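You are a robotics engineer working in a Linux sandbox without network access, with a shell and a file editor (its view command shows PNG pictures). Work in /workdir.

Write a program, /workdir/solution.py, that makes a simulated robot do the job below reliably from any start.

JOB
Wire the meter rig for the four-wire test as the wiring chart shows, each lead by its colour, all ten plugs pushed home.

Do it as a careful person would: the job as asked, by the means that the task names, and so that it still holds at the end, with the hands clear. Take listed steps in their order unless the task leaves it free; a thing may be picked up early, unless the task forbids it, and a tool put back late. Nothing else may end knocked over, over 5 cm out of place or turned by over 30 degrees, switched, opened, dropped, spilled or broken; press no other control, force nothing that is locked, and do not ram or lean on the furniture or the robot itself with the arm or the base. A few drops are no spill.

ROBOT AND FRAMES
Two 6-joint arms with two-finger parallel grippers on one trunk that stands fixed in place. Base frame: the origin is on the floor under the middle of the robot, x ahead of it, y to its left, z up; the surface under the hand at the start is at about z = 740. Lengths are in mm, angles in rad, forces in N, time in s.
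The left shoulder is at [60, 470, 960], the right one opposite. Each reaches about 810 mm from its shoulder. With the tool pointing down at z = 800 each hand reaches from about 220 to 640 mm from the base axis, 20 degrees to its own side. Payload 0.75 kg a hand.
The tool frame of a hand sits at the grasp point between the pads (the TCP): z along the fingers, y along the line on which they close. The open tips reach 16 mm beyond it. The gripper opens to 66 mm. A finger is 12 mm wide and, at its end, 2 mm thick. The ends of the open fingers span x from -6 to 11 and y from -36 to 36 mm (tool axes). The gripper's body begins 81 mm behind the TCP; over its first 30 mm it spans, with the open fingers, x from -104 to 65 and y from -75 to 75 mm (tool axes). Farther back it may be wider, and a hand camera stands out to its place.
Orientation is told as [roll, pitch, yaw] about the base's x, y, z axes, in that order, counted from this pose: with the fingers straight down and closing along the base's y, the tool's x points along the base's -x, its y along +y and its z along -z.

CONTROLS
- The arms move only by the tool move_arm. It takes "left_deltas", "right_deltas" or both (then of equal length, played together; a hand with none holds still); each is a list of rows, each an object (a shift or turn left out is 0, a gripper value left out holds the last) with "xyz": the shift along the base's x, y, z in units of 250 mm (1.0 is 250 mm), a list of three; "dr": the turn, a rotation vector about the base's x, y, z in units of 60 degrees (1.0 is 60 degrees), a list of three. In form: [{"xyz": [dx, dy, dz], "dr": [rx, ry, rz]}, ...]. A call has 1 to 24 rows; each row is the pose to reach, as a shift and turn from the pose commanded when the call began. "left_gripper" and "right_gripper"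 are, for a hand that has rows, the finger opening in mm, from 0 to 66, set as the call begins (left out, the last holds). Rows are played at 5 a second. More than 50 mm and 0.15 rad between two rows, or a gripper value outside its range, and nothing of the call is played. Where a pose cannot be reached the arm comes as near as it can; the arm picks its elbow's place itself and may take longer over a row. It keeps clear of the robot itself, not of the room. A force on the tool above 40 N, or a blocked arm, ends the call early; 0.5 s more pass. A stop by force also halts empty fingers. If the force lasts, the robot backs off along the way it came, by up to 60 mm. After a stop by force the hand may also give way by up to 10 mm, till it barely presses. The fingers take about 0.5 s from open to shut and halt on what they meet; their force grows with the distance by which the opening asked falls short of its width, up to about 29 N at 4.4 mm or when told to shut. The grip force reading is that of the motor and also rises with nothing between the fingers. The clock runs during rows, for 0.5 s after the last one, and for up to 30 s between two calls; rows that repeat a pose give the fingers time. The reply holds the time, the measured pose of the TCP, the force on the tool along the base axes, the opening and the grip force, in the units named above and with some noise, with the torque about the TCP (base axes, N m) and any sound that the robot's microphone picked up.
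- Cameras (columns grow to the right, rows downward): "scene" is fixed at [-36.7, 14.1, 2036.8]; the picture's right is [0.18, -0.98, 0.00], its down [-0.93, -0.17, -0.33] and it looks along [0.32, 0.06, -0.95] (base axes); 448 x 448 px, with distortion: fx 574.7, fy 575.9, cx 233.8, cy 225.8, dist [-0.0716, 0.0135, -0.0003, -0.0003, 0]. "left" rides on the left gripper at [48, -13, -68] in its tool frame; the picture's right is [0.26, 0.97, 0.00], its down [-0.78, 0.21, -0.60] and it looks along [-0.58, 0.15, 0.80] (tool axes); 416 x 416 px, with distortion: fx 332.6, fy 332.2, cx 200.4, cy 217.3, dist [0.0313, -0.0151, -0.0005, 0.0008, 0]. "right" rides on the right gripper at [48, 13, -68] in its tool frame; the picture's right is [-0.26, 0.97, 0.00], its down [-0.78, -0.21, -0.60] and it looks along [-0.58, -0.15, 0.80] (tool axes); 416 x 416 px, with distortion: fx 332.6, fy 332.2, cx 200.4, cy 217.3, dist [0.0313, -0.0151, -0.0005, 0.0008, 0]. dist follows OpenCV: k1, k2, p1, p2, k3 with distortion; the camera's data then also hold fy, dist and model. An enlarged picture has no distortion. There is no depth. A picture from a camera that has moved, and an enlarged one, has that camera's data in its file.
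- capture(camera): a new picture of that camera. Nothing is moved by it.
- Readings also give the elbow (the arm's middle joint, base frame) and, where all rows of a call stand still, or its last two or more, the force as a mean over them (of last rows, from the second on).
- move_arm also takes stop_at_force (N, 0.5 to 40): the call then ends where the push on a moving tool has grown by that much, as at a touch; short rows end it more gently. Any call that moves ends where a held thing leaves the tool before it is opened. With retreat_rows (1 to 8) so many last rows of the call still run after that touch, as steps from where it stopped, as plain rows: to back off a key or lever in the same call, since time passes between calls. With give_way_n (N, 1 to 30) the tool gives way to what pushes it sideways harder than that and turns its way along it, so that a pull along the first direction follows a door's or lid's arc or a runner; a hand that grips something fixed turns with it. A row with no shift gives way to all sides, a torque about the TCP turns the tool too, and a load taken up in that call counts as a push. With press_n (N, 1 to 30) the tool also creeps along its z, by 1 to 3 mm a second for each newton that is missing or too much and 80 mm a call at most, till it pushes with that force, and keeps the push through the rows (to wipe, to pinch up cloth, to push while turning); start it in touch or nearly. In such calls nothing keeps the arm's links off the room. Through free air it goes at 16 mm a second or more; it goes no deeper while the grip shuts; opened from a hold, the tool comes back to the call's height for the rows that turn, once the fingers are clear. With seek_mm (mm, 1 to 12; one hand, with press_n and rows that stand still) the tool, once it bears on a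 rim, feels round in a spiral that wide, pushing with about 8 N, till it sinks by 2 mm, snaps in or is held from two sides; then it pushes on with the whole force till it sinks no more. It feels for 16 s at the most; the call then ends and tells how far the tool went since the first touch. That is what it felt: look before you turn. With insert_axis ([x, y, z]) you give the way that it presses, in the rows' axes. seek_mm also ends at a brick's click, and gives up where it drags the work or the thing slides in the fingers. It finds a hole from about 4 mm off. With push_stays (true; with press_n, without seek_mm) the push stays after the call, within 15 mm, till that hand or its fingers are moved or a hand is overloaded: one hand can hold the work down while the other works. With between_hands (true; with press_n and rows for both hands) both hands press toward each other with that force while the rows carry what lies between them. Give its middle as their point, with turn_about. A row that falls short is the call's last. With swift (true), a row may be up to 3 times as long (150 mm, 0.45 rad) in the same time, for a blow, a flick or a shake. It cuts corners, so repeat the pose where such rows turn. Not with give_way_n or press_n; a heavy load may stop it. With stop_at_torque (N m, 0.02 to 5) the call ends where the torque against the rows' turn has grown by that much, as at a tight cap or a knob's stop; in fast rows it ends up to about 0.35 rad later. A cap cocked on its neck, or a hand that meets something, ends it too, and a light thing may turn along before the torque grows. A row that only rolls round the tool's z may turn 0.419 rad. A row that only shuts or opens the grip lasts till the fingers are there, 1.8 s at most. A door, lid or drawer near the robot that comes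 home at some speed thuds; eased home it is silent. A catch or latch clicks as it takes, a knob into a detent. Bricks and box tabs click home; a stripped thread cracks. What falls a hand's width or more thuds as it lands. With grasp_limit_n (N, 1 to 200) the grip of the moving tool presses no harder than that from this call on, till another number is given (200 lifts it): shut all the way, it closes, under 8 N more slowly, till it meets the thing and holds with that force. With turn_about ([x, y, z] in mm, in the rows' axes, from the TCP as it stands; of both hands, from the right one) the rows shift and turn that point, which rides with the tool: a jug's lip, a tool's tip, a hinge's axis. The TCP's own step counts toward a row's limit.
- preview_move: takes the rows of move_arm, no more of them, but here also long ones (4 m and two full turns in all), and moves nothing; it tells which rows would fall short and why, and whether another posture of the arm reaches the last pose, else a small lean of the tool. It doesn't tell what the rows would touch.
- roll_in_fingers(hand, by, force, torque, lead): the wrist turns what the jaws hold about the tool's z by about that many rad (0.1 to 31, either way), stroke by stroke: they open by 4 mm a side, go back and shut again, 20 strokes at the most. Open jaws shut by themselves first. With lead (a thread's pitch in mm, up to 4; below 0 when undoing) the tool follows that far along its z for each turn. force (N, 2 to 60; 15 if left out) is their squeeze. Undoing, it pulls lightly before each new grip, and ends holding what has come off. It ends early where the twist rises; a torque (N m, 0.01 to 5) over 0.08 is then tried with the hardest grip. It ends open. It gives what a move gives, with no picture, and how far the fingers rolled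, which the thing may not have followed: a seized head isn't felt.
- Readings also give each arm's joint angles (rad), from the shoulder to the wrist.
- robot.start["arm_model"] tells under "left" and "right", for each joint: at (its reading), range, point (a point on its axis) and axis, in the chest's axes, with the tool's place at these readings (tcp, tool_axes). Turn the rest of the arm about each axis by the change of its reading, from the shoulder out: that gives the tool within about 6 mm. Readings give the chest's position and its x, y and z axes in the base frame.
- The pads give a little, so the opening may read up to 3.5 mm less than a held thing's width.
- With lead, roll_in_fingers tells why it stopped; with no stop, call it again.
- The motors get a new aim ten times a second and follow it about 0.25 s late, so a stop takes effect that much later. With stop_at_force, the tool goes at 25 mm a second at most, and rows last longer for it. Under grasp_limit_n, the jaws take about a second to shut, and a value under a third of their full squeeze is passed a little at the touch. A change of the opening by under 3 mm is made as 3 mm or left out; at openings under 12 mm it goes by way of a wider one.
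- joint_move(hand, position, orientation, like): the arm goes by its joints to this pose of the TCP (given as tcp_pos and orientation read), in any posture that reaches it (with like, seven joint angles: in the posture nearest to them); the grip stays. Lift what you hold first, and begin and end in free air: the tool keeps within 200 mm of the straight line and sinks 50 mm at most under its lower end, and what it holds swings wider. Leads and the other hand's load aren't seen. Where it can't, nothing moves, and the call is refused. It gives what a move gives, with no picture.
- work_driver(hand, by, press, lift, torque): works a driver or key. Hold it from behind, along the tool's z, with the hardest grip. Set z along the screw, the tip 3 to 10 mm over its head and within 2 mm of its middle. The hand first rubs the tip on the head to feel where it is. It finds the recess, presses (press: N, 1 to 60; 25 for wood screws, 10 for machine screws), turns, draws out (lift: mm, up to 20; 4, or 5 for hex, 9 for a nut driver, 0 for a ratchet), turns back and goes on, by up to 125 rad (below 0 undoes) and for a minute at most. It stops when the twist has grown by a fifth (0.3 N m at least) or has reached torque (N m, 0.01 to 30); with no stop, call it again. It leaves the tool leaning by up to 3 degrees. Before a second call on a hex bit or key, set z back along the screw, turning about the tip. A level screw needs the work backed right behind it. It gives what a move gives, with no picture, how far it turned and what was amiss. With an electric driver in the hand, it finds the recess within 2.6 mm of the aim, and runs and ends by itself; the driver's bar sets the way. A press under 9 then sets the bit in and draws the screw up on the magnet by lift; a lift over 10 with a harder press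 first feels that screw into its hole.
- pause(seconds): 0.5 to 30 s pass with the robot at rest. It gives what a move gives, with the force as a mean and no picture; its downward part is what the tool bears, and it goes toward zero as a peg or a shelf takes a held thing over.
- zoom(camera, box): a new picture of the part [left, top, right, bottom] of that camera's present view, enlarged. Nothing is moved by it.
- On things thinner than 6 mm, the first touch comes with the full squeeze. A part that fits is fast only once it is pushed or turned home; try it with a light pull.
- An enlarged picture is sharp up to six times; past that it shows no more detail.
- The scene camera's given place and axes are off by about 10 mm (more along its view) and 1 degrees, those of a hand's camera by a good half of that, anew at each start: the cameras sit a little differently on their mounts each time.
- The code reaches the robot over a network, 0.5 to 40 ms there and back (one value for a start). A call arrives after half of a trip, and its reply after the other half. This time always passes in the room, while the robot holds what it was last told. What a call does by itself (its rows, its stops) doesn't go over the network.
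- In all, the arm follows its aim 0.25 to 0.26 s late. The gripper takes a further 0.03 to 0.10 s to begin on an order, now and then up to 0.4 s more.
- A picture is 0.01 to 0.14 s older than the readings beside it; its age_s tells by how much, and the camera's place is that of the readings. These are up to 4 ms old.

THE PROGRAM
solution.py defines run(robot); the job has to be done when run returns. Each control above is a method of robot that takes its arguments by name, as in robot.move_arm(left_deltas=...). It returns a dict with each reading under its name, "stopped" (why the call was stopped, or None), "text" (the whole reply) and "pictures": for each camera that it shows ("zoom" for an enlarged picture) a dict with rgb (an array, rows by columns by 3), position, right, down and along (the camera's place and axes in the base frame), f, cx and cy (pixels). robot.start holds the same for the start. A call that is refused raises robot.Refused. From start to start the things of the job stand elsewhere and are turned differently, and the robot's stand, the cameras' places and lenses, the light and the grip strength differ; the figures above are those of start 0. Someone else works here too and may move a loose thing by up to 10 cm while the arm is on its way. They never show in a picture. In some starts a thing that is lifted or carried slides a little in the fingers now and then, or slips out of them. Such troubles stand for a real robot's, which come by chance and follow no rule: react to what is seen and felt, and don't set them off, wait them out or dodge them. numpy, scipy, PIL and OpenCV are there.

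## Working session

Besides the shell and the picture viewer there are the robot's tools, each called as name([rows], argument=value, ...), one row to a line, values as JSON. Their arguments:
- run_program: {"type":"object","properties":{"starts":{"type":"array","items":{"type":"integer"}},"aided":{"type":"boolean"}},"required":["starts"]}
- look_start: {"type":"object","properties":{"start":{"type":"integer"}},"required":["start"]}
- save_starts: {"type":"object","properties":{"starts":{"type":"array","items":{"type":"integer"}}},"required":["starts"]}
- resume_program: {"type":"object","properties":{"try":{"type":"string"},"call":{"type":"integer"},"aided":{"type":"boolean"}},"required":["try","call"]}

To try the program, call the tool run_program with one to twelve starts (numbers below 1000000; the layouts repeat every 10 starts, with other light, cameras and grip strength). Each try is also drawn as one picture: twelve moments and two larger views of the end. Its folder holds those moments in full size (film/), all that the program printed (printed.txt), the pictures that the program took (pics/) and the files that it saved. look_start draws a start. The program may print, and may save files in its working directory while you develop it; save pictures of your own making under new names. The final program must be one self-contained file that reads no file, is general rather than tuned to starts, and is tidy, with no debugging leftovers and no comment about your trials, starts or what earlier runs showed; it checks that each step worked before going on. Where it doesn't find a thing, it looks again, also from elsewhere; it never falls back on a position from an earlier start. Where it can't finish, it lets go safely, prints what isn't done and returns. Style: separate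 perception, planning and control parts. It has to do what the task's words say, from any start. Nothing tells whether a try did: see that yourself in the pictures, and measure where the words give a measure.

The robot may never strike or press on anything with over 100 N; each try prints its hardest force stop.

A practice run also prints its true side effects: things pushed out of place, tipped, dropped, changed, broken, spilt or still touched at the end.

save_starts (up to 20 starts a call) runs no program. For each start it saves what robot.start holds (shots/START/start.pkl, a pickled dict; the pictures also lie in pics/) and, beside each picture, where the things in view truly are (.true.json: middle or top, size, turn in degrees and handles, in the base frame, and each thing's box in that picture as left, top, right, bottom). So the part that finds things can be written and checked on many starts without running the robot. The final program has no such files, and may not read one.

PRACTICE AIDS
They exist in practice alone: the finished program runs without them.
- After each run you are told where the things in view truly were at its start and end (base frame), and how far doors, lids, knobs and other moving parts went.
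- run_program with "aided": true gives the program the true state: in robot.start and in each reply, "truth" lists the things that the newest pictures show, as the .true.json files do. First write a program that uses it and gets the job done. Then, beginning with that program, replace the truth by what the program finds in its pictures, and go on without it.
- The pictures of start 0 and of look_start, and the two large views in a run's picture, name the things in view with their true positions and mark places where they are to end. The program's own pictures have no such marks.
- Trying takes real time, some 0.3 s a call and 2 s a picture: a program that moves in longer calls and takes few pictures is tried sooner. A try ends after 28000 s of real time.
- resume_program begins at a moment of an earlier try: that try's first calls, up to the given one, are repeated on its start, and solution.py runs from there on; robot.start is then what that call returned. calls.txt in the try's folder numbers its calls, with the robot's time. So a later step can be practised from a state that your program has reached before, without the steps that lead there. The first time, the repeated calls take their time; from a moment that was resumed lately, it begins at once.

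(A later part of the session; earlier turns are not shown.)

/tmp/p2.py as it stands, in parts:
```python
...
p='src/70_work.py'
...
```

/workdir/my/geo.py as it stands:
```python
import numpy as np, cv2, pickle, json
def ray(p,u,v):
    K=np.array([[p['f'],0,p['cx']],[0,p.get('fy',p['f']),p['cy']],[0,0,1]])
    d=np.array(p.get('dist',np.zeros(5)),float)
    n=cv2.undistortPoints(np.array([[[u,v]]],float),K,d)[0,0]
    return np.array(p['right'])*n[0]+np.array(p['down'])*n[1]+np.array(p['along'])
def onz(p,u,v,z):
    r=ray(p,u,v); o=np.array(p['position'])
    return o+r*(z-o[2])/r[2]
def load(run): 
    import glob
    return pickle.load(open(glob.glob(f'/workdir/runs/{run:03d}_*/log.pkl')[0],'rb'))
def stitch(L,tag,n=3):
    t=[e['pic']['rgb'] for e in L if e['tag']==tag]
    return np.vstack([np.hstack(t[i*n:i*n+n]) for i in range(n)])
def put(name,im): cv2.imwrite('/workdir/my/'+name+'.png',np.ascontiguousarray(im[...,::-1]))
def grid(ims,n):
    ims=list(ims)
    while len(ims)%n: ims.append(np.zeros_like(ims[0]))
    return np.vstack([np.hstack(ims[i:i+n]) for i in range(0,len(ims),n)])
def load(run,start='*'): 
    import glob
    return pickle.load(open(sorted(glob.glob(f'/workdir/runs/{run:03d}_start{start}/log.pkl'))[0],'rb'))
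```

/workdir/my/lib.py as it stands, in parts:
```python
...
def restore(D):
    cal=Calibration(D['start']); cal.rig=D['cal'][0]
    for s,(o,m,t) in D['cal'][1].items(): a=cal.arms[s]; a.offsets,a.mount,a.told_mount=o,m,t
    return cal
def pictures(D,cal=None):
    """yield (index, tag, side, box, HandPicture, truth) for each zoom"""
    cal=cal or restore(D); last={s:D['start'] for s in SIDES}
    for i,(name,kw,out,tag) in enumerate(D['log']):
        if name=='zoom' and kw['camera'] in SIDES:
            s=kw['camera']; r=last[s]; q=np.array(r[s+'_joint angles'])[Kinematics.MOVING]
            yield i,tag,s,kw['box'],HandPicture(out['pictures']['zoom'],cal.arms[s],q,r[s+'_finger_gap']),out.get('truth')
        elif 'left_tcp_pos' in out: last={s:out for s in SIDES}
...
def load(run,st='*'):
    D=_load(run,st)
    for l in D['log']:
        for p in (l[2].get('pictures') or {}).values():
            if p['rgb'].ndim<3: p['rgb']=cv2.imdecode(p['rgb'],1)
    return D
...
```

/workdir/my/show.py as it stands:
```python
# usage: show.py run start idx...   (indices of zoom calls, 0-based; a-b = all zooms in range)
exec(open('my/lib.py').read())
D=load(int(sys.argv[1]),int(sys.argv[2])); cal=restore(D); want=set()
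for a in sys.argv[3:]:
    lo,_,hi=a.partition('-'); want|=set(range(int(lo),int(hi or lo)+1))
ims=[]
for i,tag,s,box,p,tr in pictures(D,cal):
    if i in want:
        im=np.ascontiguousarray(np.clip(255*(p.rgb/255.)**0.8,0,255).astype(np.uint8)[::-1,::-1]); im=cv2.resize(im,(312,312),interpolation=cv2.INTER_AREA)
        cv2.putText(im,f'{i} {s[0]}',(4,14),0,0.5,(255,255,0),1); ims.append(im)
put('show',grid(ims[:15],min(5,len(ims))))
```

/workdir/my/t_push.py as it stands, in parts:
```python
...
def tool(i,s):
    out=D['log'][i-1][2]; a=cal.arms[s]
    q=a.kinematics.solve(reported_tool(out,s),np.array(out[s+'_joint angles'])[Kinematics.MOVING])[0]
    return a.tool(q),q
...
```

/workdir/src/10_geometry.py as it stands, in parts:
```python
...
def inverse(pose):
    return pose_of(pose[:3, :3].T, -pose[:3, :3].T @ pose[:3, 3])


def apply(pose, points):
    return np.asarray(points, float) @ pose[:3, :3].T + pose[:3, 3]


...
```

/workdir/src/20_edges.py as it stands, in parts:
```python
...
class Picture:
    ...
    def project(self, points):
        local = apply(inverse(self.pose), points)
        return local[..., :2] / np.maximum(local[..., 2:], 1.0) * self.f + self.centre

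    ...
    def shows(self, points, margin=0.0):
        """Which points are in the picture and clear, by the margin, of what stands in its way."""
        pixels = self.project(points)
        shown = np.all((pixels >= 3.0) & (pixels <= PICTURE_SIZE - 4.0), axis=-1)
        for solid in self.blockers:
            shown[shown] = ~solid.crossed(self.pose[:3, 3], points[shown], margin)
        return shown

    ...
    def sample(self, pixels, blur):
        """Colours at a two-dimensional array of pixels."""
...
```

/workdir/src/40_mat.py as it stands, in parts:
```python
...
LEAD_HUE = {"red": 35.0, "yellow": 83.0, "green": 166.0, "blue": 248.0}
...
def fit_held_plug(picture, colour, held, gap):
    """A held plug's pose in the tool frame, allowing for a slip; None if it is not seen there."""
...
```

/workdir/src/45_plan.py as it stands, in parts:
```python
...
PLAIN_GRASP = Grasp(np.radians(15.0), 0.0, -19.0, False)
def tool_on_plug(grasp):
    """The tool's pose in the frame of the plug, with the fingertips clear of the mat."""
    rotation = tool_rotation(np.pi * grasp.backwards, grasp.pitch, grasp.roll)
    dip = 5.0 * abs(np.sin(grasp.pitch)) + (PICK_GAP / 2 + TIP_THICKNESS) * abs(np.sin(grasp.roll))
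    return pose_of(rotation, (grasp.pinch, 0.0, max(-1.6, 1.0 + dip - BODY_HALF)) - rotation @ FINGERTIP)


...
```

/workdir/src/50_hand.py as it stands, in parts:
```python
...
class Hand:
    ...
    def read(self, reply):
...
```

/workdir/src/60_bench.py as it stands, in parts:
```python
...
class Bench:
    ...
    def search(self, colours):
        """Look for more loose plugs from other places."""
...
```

```bash
cd /workdir; cat > my/stuck.py <<'E'
import re,glob,sys
for run in sys.argv[1:]:
  for d in sorted(glob.glob(f'runs/{run}*/')):
    cur=[]; fresh=False; last=[]
    for l in open(d+'dbg.txt'):
        if ' enter ' in l: fresh=True
        m=re.search(r'push (\S+) N (\S+) .* T(\d+),(\S+),\d+ p(\S+) w(\S+)',l)
        if m: cur.append((int(m[3])%50 if int(m[3])%50>30 else int(m[3])%50+50,float(m[2]),int(float(m[5])),int(float(m[6])),m[4]))
        if 'pushed' in l:
            snap='snap' in l; body=cur[:-1] if snap else cur
            if any(c[0]>=50 for c in body) and (fresh or snap):
                k=[c[0]>=50 for c in body].index(True)
                print(d[5:-1],cur[0][4],'SNAP' if snap else 'jam ','fresh' if fresh else 'again',' '.join(f'{c[0]}:{c[1]:.0f}({c[2]},{c[3]})' for c in cur[max(0,k-2):k+2]),'..',' '.join(f'{c[0]}:{c[1]:.0f}({c[2]},{c[3]})' for c in cur[k+2:][-3:]))
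            elif snap: last.append(f'{body[-1][0]}:{body[-1][1]:.0f}')
            else: last.append('J'+str(body[-1][0])+'fa'[not fresh])
            cur=[]; fresh=False
    print(d[5:-1],' '.join(last))
E
python3 my/stuck.py 024 025 027
```

```text
024_start0 265 SNAP fresh 48:17(1,-1) 48:19(1,-1) 51:17(1,-1) 52:18(2,-1) .. 
024_start0 48:18 48:17 49:21 49:20 49:22 J48f J48a J48a 48:18 48:18 48:19 J48f J47a 49:24
024_start1 212 SNAP fresh 49:20(1,0) 49:22(1,0) 50:16(2,-1) 51:20(2,-1) .. 
024_start1 110 SNAP fresh 48:18(1,0) 49:20(1,-1) 50:17(1,-1) 52:17(1,-1) .. 
024_start1 49:21 48:20 48:18 48:26 48:20 48:17 48:22 49:14
024_start3 162 SNAP fresh 47:7(-1,0) 48:12(-1,1) 50:2(-1,0) 51:11(2,0) .. 
024_start3 122 SNAP fresh 48:17(0,-1) 49:20(1,-1) 51:21(1,-1) 52:19(1,-2) .. 
024_start3 60 SNAP fresh 47:10(-1,2) 47:18(-1,2) 51:2(0,1) 52:16(1,1) .. 
024_start3 264 SNAP fresh 48:15(1,0) 48:16(1,0) 50:14(1,-1) 50:13(1,-1) .. 52:13(2,0)
024_start3 48:15 48:7 48:20 48:19 48:16 48:19
024_start7 162 SNAP fresh 48:19(2,1) 49:9(2,1) 51:18(2,1) 51:17(2,1) .. 51:23(2,1) 52:10(2,0)
024_start7 60 SNAP fresh 48:19(0,1) 48:19(0,1) 51:20(1,0) 52:19(2,1) .. 
024_start7 48:20 48:17 48:18 49:20 48:20 48:16 48:19 48:20
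025_start11 275 SNAP fresh 48:22(2,0) 49:12(2,-1) 50:18(1,-1) 52:15(2,-1) .. 
025_start11 -111 SNAP fresh 48:20(2,8) 48:22(2,9) 51:14(1,7) 52:17(1,6) .. 
025_start11 172 SNAP fresh 48:17(1,0) 48:20(1,0) 51:12(1,-1) 52:16(1,-1) .. 
025_start11 314 jam  fresh 48:17(2,1) 48:21(2,0) 50:22(2,1) 50:22(1,1) .. 50:24(1,2) 50:12(0,2) 50:18(0,2)
025_start11 315 jam  fresh 48:14(1,-1) 48:18(1,-1) 50:16(1,-1) 50:20(1,-1) .. 50:24(-2,0) 50:10(-2,1) 50:19(-2,1)
025_start11 315 jam  fresh 48:22(1,-2) 48:18(1,-2) 50:18(1,0) 50:23(1,1) .. 51:26(-1,1) 51:7(-1,1) 51:16(-1,1)
025_start11 314 SNAP fresh 48:18(2,-1) 48:19(2,-1) 50:15(1,0) 52:14(1,-1) .. 
025_start11 49:8 48:18 48:19 48:20 49:22 J50a J50a J51a J50a J51a J51a 49:16
025_start12 225 jam  fresh 49:16(2,0) 49:20(2,0) 50:23(1,0) 50:12(0,0) .. 51:19(-2,1) 51:24(-2,1) 51:10(-2,1)
025_start12 225 jam  fresh 49:21(2,0) 49:18(2,-1) 50:23(2,-1) 50:22(2,-1) .. 51:21(-2,1) 51:24(-2,1) 51:10(-2,1)
025_start12 225 SNAP again 48:20(1,-1) 49:21(1,-1) 50:18(1,-1) 50:22(1,-1) .. 51:22(1,0) 51:22(1,1) 51:16(0,1)
025_start12 -160 SNAP fresh 48:14(1,0) 48:17(1,0) 50:13(1,1) 52:14(1,1) .. 
025_start12 J50a J50a J46a J51a J50a J51a J51a J51a J51a J51a 48:20 48:20 48:17 48:18 48:16 J48f 49:13 48:21 J48f 48:19 J52a J53a J53a 48:18
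025_start14 265 SNAP fresh 47:19(2,0) 48:20(2,0) 51:14(1,-1) 52:16(1,-1) .. 
025_start14 -120 SNAP fresh 48:15(1,0) 48:18(1,0) 50:14(1,0) 52:17(1,0) .. 
025_start14 60 SNAP fresh 48:16(1,1) 49:20(1,1) 51:17(1,-1) 52:20(2,-1) .. 
025_start14 48:18 48:24 48:16 J48f J47a 48:19 49:21 48:19 48:23
025_start15 123 SNAP fresh 49:24(2,-1) 49:18(2,-1) 50:22(2,0) 52:16(2,0) .. 
025_start15 48:27 49:22 48:18 49:24 48:21 49:20 48:16 48:21 48:21
025_start16 225 SNAP fresh 48:17(1,-1) 48:18(1,-1) 50:16(1,-1) 52:16(1,-1) .. 
025_start16 162 SNAP fresh 48:16(1,1) 48:19(1,1) 50:14(2,0) 52:18(2,0) .. 
025_start16 -59 SNAP fresh 48:12(1,4) 48:17(1,6) 50:13(1,8) 52:17(2,8) .. 
025_start16 48:16 48:19 49:22 48:16 49:20 48:17 48:19
025_start18 -161 SNAP fresh 48:16(1,1) 48:17(1,1) 50:13(1,1) 52:15(1,1) .. 
025_start18 -20 SNAP again 47:16(2,1) 48:18(2,0) 51:13(1,-1) 52:17(1,-1) .. 
025_start18 49:18 49:20 J48f 48:17 49:19 48:17 48:18 47:18 48:18
027_start11 314 jam  fresh 46:21(3,1) 47:18(2,-1) 50:18(1,-1) 50:20(1,-1) .. 51:20(3,0) 51:16(3,0) 51:23(3,0)
027_start11 315 jam  fresh 48:18(0,0) 48:20(1,0) 50:21(1,0) 50:16(1,-1) .. 50:21(1,1) 50:24(1,0) 50:19(2,-1)
027_start11 315 jam  fresh 48:19(2,-1) 48:19(2,-1) 50:20(1,-1) 50:22(1,-1) .. 50:21(1,1) 51:15(2,0) 51:21(2,0)
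027_start11 315 jam  fresh 48:18(2,0) 48:22(2,1) 50:18(1,0) 50:22(1,-1) .. 50:21(3,-1) 50:10(3,-1) 50:20(3,0)
027_start11 314 SNAP fresh 48:17(1,0) 49:19(1,0) 50:14(1,0) 52:16(1,0) .. 
027_start11 J51a J51a J51a J51a J50a J50a J50a J50a
```

```bash
cd /workdir; ls runs/029_start11/pics | tail -12; python3 my/show.py 029 11 1-49; grep -n "push" runs/025_start12/dbg.txt | sed -n '/\[186[0-9]\]/,/\[1890\]/p' | cut -c1-110 | head -24
```

```text
1009_zoom.json
1009_zoom.png
1013_zoom.json
1013_zoom.png
977_zoom.json
977_zoom.png
985_zoom.json
985_zoom.png
987_zoom.json
987_zoom.png
957:[1863]    push -4.3 N -1.8 [-0.5  0.7  0. ] [-8.6  5.7  1.9]  T499,225,774 p-1 w0
958:[1864]    push -4.3 N -1.2 [ 0.2   0.7  -0.09] [-9.2  5.   1.9]  T499,225,774 p-1 w0
959:[1865]    push -4.2 N 0.6 [ 1.6 -2.3 -0.1] [-11.    3.6   4.9]  T499,225,774 p-1 w0
960:[1866]    push -4.2 N 0.4 [ 1.2   1.2  -0.18] [-10.8   4.    1.4]  T499,225,774 p-1 w0
961:[1867]    push -4.2 N 3.3 [-2.39  2.19 -0.1 ] [-13.7   7.6   0.4]  T499,225,774 p0 w0
962:[1868]    push -4.2 N 6.3 [-2.08  0.49 -0.21] [-16.7   7.3   2.1]  T499,225,774 p0 w0
963:[1869]    push -4.0 N 6.6 [-1.08  0.99 -0.28] [-17.    6.3   1.6]  T499,225,774 p0 w0
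964:[1870]    push -3.7 N 9.6 [-1.88  0.08 -0.31] [-20.    7.1   2.5]  T499,225,774 p0 w0
965:[1871]    push -2.7 N 7.0 [ 0.02  2.89 -0.26] [-17.4   5.2  -0.3]  T500,225,774 p1 w-1
966:[1872]    push -2.7 N 11.0 [-2.57  3.48 -0.17] [-21.4   7.8  -0.9]  T500,225,774 p1 w-1
967:[1873]    push -2.6 N 11.5 [-1.77  3.68 -0.08] [-21.9   7.   -1.1]  T500,225,775 p1 w-1
968:[1874]    push -2.3 N 12.1 [-1.57  3.08 -0.05] [-22.5   6.8  -0.5]  T501,225,775 p1 w-1
969:[1875]    push -1.9 N 12.7 [-2.27  4.27 -0.12] [-23.1   7.5  -1.7]  T501,225,775 p2 w-1
970:[1876]    push -1.5 N 13.3 [-1.17  5.87 -0.11] [-23.7   6.4  -3.3]  T501,225,775 p2 w-1
971:[1877]    push -0.9 N 15.7 [-2.66  4.57 -0.08] [-26.1   7.9  -2. ]  T502,225,775 p2 w-1
972:[1878]    push -0.7 N 17.4 [-2.86  4.07 -0.02] [-27.8   8.1  -1.5]  T502,225,775 p3 w-1
973:[1879]    push -0.6 N 19.8 [-3.85  4.66 -0.03] [-30.2   9.1  -2.1]  T502,225,775 p3 w-1
974:[1880]    push -0.6 N 21.4 [-2.95  4.36 -0.3 ] [-31.8   8.2  -1.8]  T502,225,775 p3 w-1
975:[1881]    push -0.4 N 19.3 [-0.05 -0.04 -0.41] [-29.7   5.3   2.6]  T502,225,775 p3 w-1
976:[1882]    push -0.3 N 24.2 [-1.54 -0.85 -0.6 ] [-34.6   6.8   3.4]  T502,225,775 p3 w-1
977:[1883]    push -0.3 N 20.6 [-0.95 -2.34 -0.7 ] [-31.    6.2   4.9]  T502,225,775 p3 w-1
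978:[1884]    push -0.1 N 25.3 [-7.64 -1.95 -0.85] [-35.7  12.9   4.5]  T502,225,775 p3 w0
979:[1885]    push -0.1 N 17.3 [-2.86 -2.93 -0.89] [-27.7   8.1   5.5]  T502,225,775 p2 w0
980:[1886]    push -0.1 N 23.2 [-7.94 -2.05 -0.9 ] [-33.6  13.2   4.6]  T502,225,775 p2 w0
```

View /workdir/my/show.png

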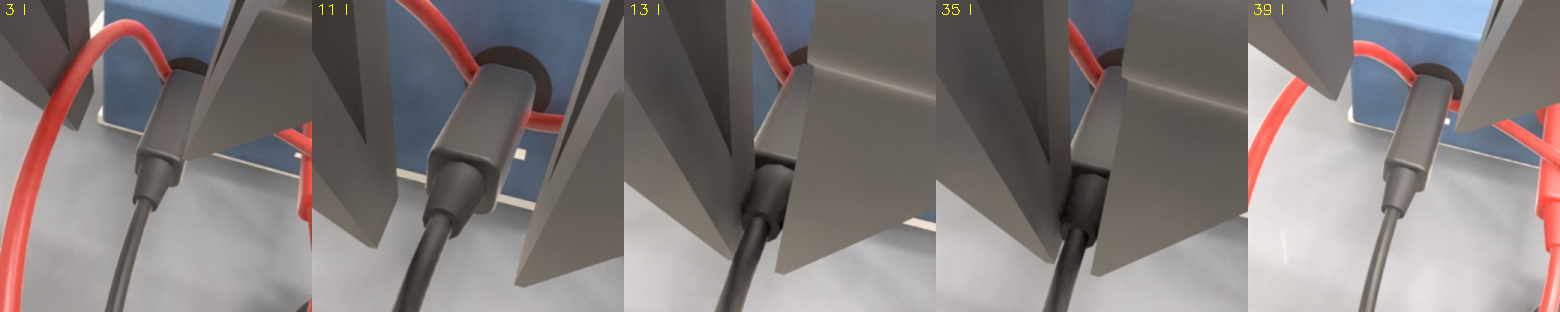

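```bash
cd /workdir; cat my/show.py; python3 my/show.py 027 11 9-30,270-290,400-425,560-615; cp my/show.png my/a.png; python3 my/show.py 025 12 163-190,299-320,420-445,665-690
```

```text
# usage: show.py run start idx...   (indices of zoom calls, 0-based; a-b = all zooms in range)
exec(open('my/lib.py').read())
D=load(int(sys.argv[1]),int(sys.argv[2])); cal=restore(D); want=set()
for a in sys.argv[3:]:
    lo,_,hi=a.partition('-'); want|=set(range(int(lo),int(hi or lo)+1))
ims=[]
for i,tag,s,box,p,tr in pictures(D,cal):
    if i in want:
        im=np.ascontiguousarray(np.clip(255*(p.rgb/255.)**0.8,0,255).astype(np.uint8)[::-1,::-1]); im=cv2.resize(im,(312,312),interpolation=cv2.INTER_AREA)
        cv2.putText(im,f'{i} {s[0]}',(4,14),0,0.5,(255,255,0),1); ims.append(im)
put('show',grid(ims[:15],min(5,len(ims))))Traceback (most recent call last):
  File "/workdir/my/show.py", line 5, in <module>
    lo,_,hi=a.partition('-'); want|=set(range(int(lo),int(hi or lo)+1))
                                                      ~~~^^^^^^^^^^
ValueError: invalid literal for int() with base 10: '30,270-290,400-425,560-615'
Traceback (most recent call last):
  File "/workdir/my/show.py", line 5, in <module>
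    lo,_,hi=a.partition('-'); want|=set(range(int(lo),int(hi or lo)+1))
                                                      ~~~^^^^^^^^^^
ValueError: invalid literal for int() with base 10: '190,299-320,420-445,665-690'
```

View /workdir/my/a.png

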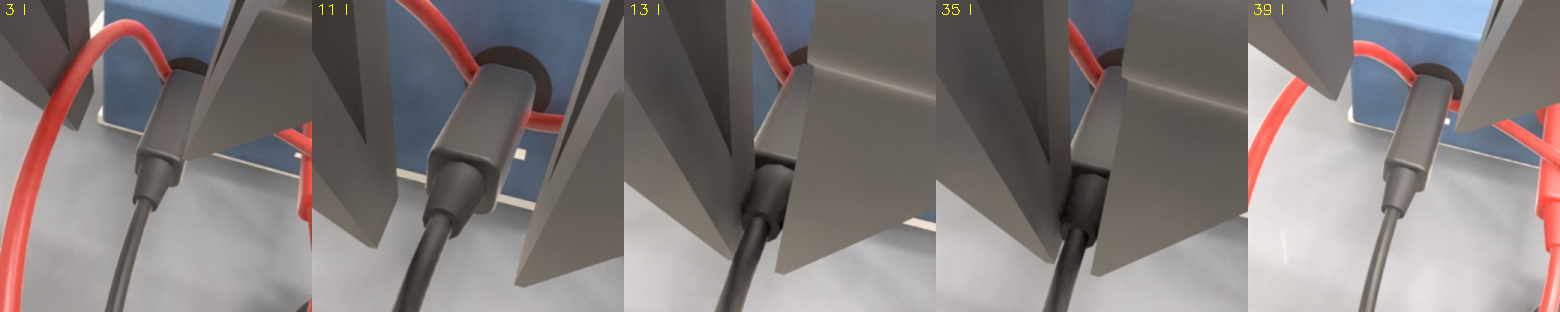

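View /workdir/my/show.png

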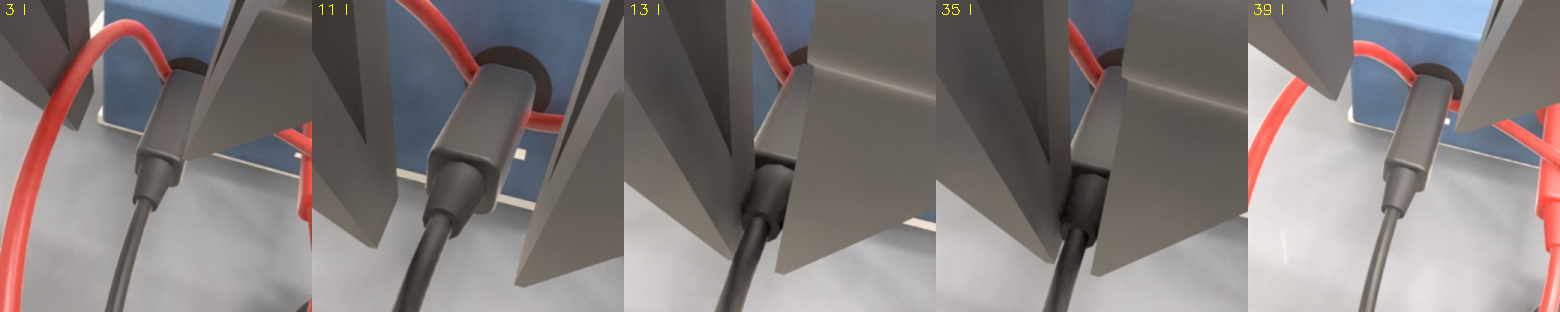

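```bash
cd /workdir; python3 my/show.py 027 11 9-30 270-290 400-425 560-615; cp my/show.png my/a.png; python3 my/show.py 025 12 163-190 299-320 420-445 665-690
```

```text
(no output)
```

View /workdir/my/a.png

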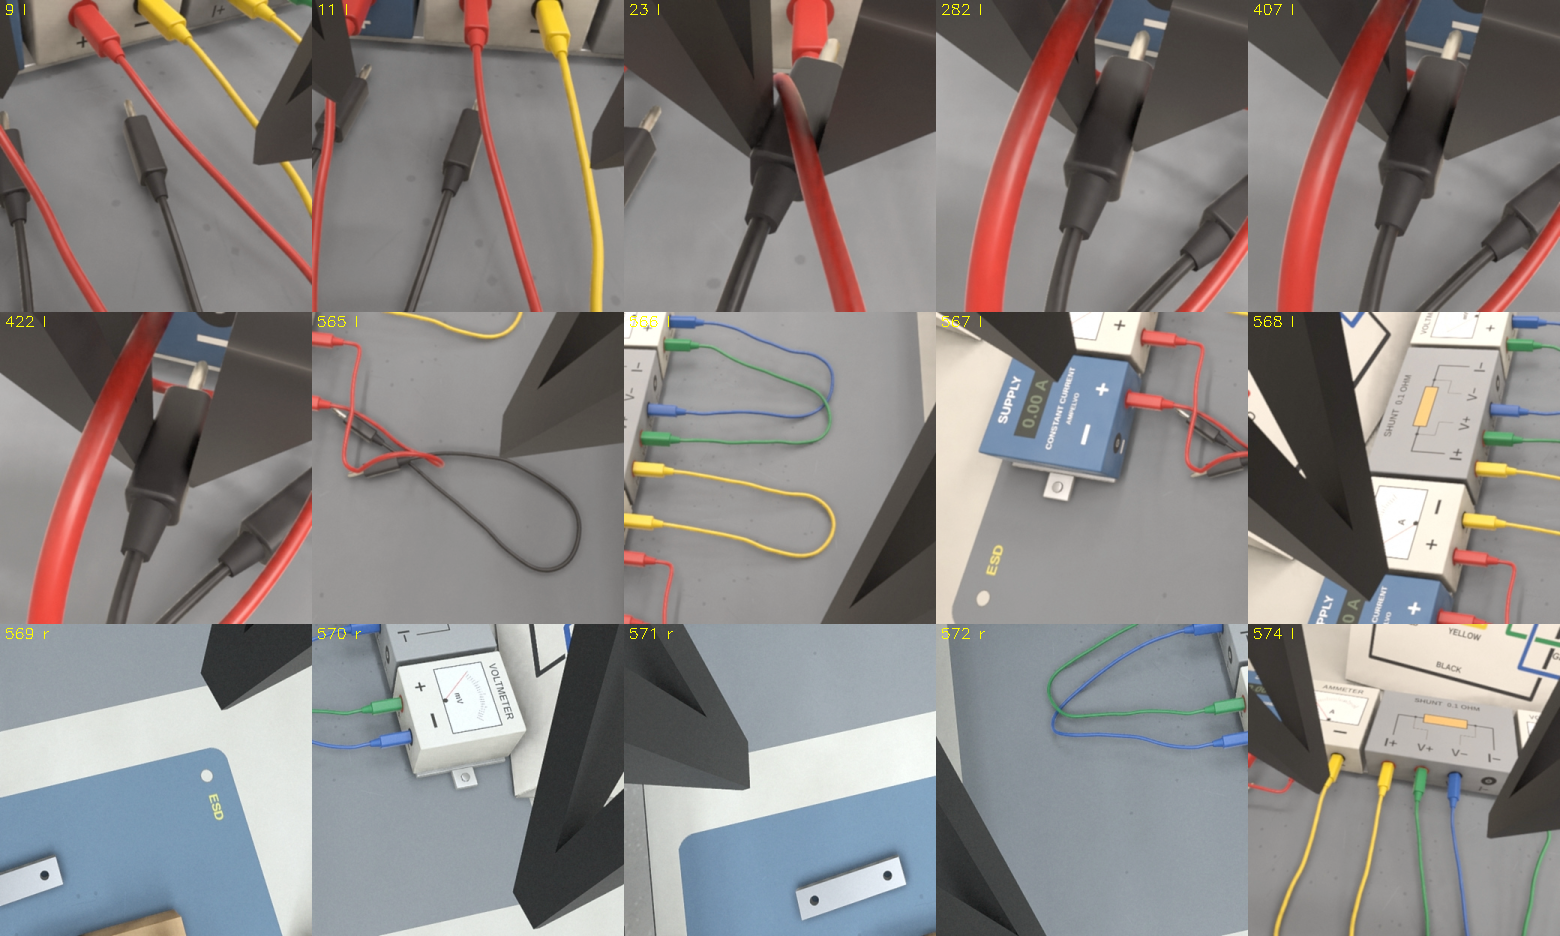

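View /workdir/my/show.png

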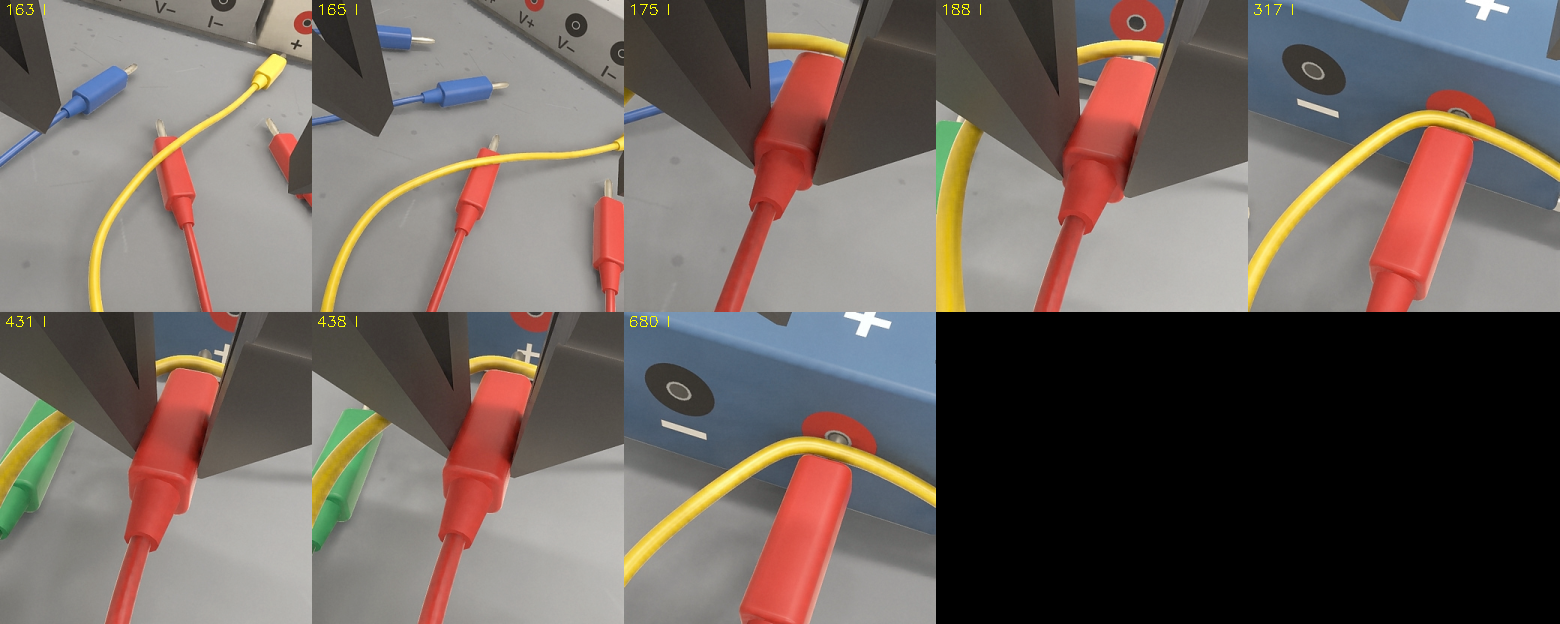

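```bash
cd /workdir; cat my/lib.py; cat src/20_edges.py | sed -n 1,75p; cat > my/t_ride.py <<'E'
exec(open('my/lib.py').read())
import re,glob
out=[]
for run in (24,25):
  for d in sorted(glob.glob(f'runs/{run:03d}_start*')):
    st=int(d.split('start')[-1]); D=load(run,st); cal=restore(D); steps=[]; helds=set()
    for l in open(d+'/dbg.txt'):
        n=int(l[1:l.index(']')])
        if 'STEP' in l: steps.append((n,l.split()[3]))
        if '  held (' in l: helds.add(n-1)
    for i,tag,s,box,p,tr in pictures(D,cal):
        if i not in helds: continue
        col=[c for n,c in steps if n<=i][-1]
        held=fit_held_plug(p,col,inverse(tool_on_plug(PLAIN_GRASP)),10.9)
        if held is None: continue
        pts=apply(p.tool@held,np.outer(np.arange(1.,16.),X)+2*Z)
        out.append((run,st,i,col,p.sample(p.project(pts),2.0),p.shows(pts,1.0),np.median(p.rgb.reshape(-1,3),axis=0)))
pickle.dump(out,open('my/ride.pkl','wb')); print(len(out))
E
time python3 my/t_ride.py
```

```text
import sys,glob,pickle,json,time; sys.path.insert(0,'/workdir/my')
from geo import load,put,grid
for f in sorted(glob.glob('/workdir/src/*.py')): exec(compile(open(f).read(),f,'exec'))
np.set_printoptions(precision=2,suppress=True,linewidth=200)
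def start(i): return pickle.load(open(f'/workdir/shots/{i}/start.pkl','rb'))
MN={'left':pose_of(turn([-0.5443,-0.419,1.263]),[47.5,-12.45,-67.55]),'right':pose_of(turn([-0.448,-0.582,1.758]),[47.5,12.45,-67.55])}
def draw(pic,edges_from,pose,im=None,col=(255,0,255),margin=0.3,up=1):
    if im is None: im=cv2.resize(pic.rgb.astype(np.uint8),None,fx=up,fy=up,interpolation=cv2.INTER_CUBIC)
    e=edges_from(apply(inverse(pose),pic.pose[:3,3])); P=apply(pose,e.points); P=P[pic.shows(P,margin)]
    for u,v in np.round((pic.project(P)+0.5)*up-0.5).astype(int): im[v,u]=col
    return im
def restore(D):
    cal=Calibration(D['start']); cal.rig=D['cal'][0]
    for s,(o,m,t) in D['cal'][1].items(): a=cal.arms[s]; a.offsets,a.mount,a.told_mount=o,m,t
    return cal
def pictures(D,cal=None):
    """yield (index, tag, side, box, HandPicture, truth) for each zoom"""
    cal=cal or restore(D); last={s:D['start'] for s in SIDES}
    for i,(name,kw,out,tag) in enumerate(D['log']):
        if name=='zoom' and kw['camera'] in SIDES:
            s=kw['camera']; r=last[s]; q=np.array(r[s+'_joint angles'])[Kinematics.MOVING]
            yield i,tag,s,kw['box'],HandPicture(out['pictures']['zoom'],cal.arms[s],q,r[s+'_finger_gap']),out.get('truth')
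        elif 'left_tcp_pos' in out: last={s:out for s in SIDES}
DEG = np.array([1, 1, 1, 57.3, 57.3, 57.3])
VERBOSE=[False]
def debug(*a):
    if VERBOSE[0]: print(*a)
def debug_tag(t): pass
def debug_if(*a): pass
def debug_set(*a): pass
_load=load
def load(run,st='*'):
    D=_load(run,st)
    for l in D['log']:
        for p in (l[2].get('pictures') or {}).values():
            if p['rgb'].ndim<3: p['rgb']=cv2.imdecode(p['rgb'],1)
    return D
WIRING=['black', 'red', 'red', 'yellow', 'yellow', 'green', 'blue', 'black', 'green', 'blue']
def debug_truth(*a): return ''
# ======================================================================
# Perception: pictures and edge fitting
# ======================================================================


class Picture:
    """An undistorted picture, the pose of its camera and the solids that stand in its way."""

    def __init__(self, data, pose, blockers=()):
        self.rgb = data["rgb"].astype(np.float32)
        self.f, self.centre = data["f"], np.array([data["cx"], data["cy"]])
        self.pose, self.blockers = pose, blockers
        self.blurred = {}

    def project(self, points):
        local = apply(inverse(self.pose), points)
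        return local[..., :2] / np.maximum(local[..., 2:], 1.0) * self.f + self.centre

    def sight(self, pixels):
        """The directions in which these pixels look."""
        local = np.concatenate([(pixels - self.centre) / self.f, np.ones_like(pixels[..., :1])], axis=-1)
        return local @ self.pose[:3, :3].T

    def on_level(self, pixels, z):
        """The points at a height that these pixels show; far away for those that look over it."""
        sight = self.sight(pixels)
        return self.pose[:3, 3] + sight * (z - self.pose[2, 3]) / np.minimum(sight[..., 2:], -0.05)

    def shows(self, points, margin=0.0):
        """Which points are in the picture and clear, by the margin, of what stands in its way."""
        pixels = self.project(points)
        shown = np.all((pixels >= 3.0) & (pixels <= PICTURE_SIZE - 4.0), axis=-1)
        for solid in self.blockers:
            shown[shown] = ~solid.crossed(self.pose[:3, 3], points[shown], margin)
        return shown

    def clear_map(self, step=4):
        """One for each pixel that looks past the fingers, else zero."""
        pixels = np.stack(np.meshgrid(*[np.arange(step / 2, PICTURE_SIZE, step)] * 2), axis=-1)
        clear = self.shows(self.pose[:3, 3] + 200.0 * self.sight(pixels), 2.5).astype(np.float32)
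        return cv2.resize(clear, (PICTURE_SIZE, PICTURE_SIZE), interpolation=cv2.INTER_NEAREST)

    def sample(self, pixels, blur):
        """Colours at a two-dimensional array of pixels."""
        blur = round(blur, 1)
        if blur not in self.blurred:
            self.blurred[blur] = cv2.GaussianBlur(self.rgb, (0, 0), blur)
        return cv2.remap(self.blurred[blur], pixels.astype(np.float32), None, cv2.INTER_LINEAR,
                         borderMode=cv2.BORDER_REPLICATE)


def reported_camera(data):
    axes = np.transpose([data["right"], data["down"], data["along"]])
    return pose_of(Rotation.from_matrix(axes).as_matrix(), data["position"])


class Solid:
    """A convex body given by its corners."""

    def __init__(self, corners):
        self.corners = np.asarray(corners, float)
        self.planes = np.unique(ConvexHull(self.corners).equations.round(5), axis=0)

    def crossed(self, eye, points, margin=0.0, beyond=False):
        """Which lines of sight from the eye to the points (or on past them) meet the body."""
        height = self.planes[:, :3] @ eye + self.planes[:, 3] - margin
        rate = (points - eye) @ self.planes[:, :3].T
        at = -height / np.where(np.abs(rate) < 1e-9, 1e-9, rate)
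        enter = np.where(rate < 0, at, 0.0).max(-1)
        leave = np.where(rate >= 0, at, np.inf).min(-1)
        return enter < (leave if beyond else np.minimum(leave, 1.0))

    def outline(self, eye, spacing):
        """Points of the silhouette from the eye, with their outward directions."""
        sight = self.corners - eyeTraceback (most recent call last):
  File "/workdir/my/t_ride.py", line 17, in <module>
    out.append((run,st,i,col,p.sample(p.project(pts),2.0),p.shows(pts,1.0),np.median(p.rgb.reshape(-1,3),axis=0)))
                             ~~~~~~~~^^^^^^^^^^^^^^^^^^^^
  File "/workdir/src/20_edges.py", line 48, in sample
    return cv2.remap(self.blurred[blur], pixels.astype(np.float32), None, cv2.INTER_LINEAR,
           ~~~~~~~~~^^^^^^^^^^^^^^^^^^^^^^^^^^^^^^^^^^^^^^^^^^^^^^^^^^^^^^^^^^^^^^^^^^^^^^^
                     borderMode=cv2.BORDER_REPLICATE)
                     ^^^^^^^^^^^^^^^^^^^^^^^^^^^^^^^^
cv2.error: OpenCV(4.12.0) /io/opencv/modules/imgproc/src/imgwarp.cpp:1821: error: (-215:Assertion failed) ((map1.type() == CV_32FC2 || map1.type() == CV_16SC2) && map2.empty()) || (map1.type() == CV_32FC1 && map2.type() == CV_32FC1) in function 'remap'


real	0m1.193s
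user	0m1.239s
sys	0m0.149s
```

```bash
cd /workdir; sed -i 's/p.sample(p.project(pts),2.0)/p.sample(p.project(pts[None]),2.0)[0]/' my/t_ride.py; time python3 my/t_ride.py; cat > my/t_ride2.py <<'E'
exec(open('my/lib.py').read())
out=pickle.load(open('my/ride.pkl','rb')); rows=[]
for run,st,i,col,c,sh,med in out:
    r,g,b=np.log(c+5).T; tint=(r-g)/2**.5+1j*(r+g-2*b)/6**.5
    m=np.sort(np.abs(tint)*sh)[-3]
    k=np.argmax(np.abs(tint)*sh)
    rows.append((m,run,st,i,col,int(sh.sum()),k+1,round(np.degrees(np.angle(tint[k]))%360),c[k].round()))
rows.sort(key=lambda r:-r[0])
for r in rows[:22]: print(round(r[0],2),*r[1:])
print(np.percentile([r[0] for r in rows],[50,75,90]),np.percentile([r[5] for r in rows],[5,25,50]))
E
python3 my/t_ride2.py
```

```text
293
1.36 25 18 930 yellow 15 2 83 [219. 169.  31.]
1.34 25 18 706 yellow 15 5 83 [234. 181.  36.]
1.32 25 18 833 yellow 15 3 82 [223. 172.  35.]
1.3 24 3 619 yellow 15 2 84 [203. 165.  33.]
1.3 24 3 627 yellow 15 1 84 [192. 155.  29.]
1.29 25 18 923 yellow 15 2 82 [225. 175.  37.]
1.23 25 16 303 yellow 15 2 79 [217. 155.  37.]
1.22 25 18 826 yellow 15 2 82 [186. 142.  29.]
1.22 25 14 1017 yellow 15 1 84 [183. 153.  33.]
1.21 24 7 906 yellow 15 2 84 [201. 169.  37.]
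1.21 25 18 657 yellow 15 3 85 [234. 202.  45.]
1.2 25 16 732 yellow 15 2 81 [254. 189.  43.]
1.19 24 3 582 yellow 15 2 84 [161. 135.  29.]
1.18 25 16 780 yellow 15 2 84 [215. 178.  42.]
1.18 24 7 755 yellow 15 2 83 [181. 144.  33.]
1.17 24 3 696 yellow 15 1 83 [219. 179.  43.]
1.17 25 16 846 yellow 15 1 84 [254. 208.  45.]
1.17 24 1 911 yellow 13 2 84 [238. 197.  48.]
1.17 25 16 771 yellow 15 1 84 [180. 148.  35.]
1.17 24 7 804 yellow 15 3 84 [191. 159.  37.]
1.17 24 1 1044 yellow 15 2 85 [243. 204.  45.]
1.17 25 14 908 yellow 15 3 84 [154. 129.  29.]
[0.55 0.86 1.14] [ 0. 15. 15.]
real	0m25.910s
user	0m25.529s
sys	0m0.556s
```

```bash
cd /workdir; cat > my/t_ride2.py <<'E'
exec(open('my/lib.py').read())
out=pickle.load(open('my/ride.pkl','rb')); rows=[]
for run,st,i,col,c,sh,med in out:
    r,g,b=np.log(c+5).T; tint=(r-g)/2**.5+1j*(r+g-2*b)/6**.5
    best=(0,)
    for k,h in LEAD_HUE.items():
        if k==col: continue
        v=np.abs(tint)*sh*(np.abs(np.angle(tint/np.exp(1j*np.radians(h))))<0.35)
        v=np.minimum(v[1:],v[:-1]); best=max(best,(v.max(),k,np.argmax(v)+1,c[np.argmax(v)].round().tolist()))
    rows.append((best[0],run,st,i,col,int(sh.sum()),best[1:]))
rows.sort(key=lambda r:-r[0])
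for r in rows[:18]: print(round(r[0],2),*r[1:])
print([(r[3],round(float(r[0]),2)) for r in rows if r[1:3]==(25,12) and r[3]<700])
E
python3 my/t_ride2.py
```

```text
1.18 25 12 175 red 15 ('yellow', np.int64(9), [170.0, 126.0, 27.0])
1.03 25 12 188 red 15 ('yellow', np.int64(10), [191.0, 149.0, 38.0])
1.0 25 12 431 red 15 ('yellow', np.int64(6), [107.0, 76.0, 24.0])
0.9 25 12 438 red 15 ('yellow', np.int64(6), [123.0, 89.0, 26.0])
0.9 25 11 1274 black 11 ('red', np.int64(6), [60.0, 17.0, 15.0])
0.62 25 12 1049 green 15 ('yellow', np.int64(14), [151.0, 123.0, 62.0])
0.56 24 3 696 yellow 15 ('red', np.int64(14), [98.0, 51.0, 43.0])
0.45 25 12 1547 yellow 15 ('green', np.int64(11), [48.0, 95.0, 48.0])
0.4 25 18 203 red 15 ('yellow', np.int64(14), [166.0, 140.0, 93.0])
0.33 25 16 336 blue 15 ('red', np.int64(14), [211.0, 160.0, 132.0])
0.29 25 18 826 yellow 15 ('red', np.int64(14), [164.0, 128.0, 107.0])
0.28 25 16 399 blue 15 ('red', np.int64(14), [185.0, 143.0, 124.0])
0.27 24 0 369 blue 15 ('red', np.int64(14), [190.0, 149.0, 130.0])
0.25 25 18 382 blue 15 ('red', np.int64(14), [162.0, 131.0, 112.0])
0.25 25 16 1007 black 15 ('yellow', np.int64(11), [250.0, 215.0, 176.0])
0.24 25 16 601 green 15 ('yellow', np.int64(6), [250.0, 216.0, 178.0])
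0.24 25 11 1107 black 15 ('blue', np.int64(14), [70.0, 83.0, 100.0])
0.23 25 16 609 green 15 ('yellow', np.int64(8), [187.0, 175.0, 136.0])
[(175, 1.18), (188, 1.03), (431, 1.0), (438, 0.9), (140, 0.16)]
```

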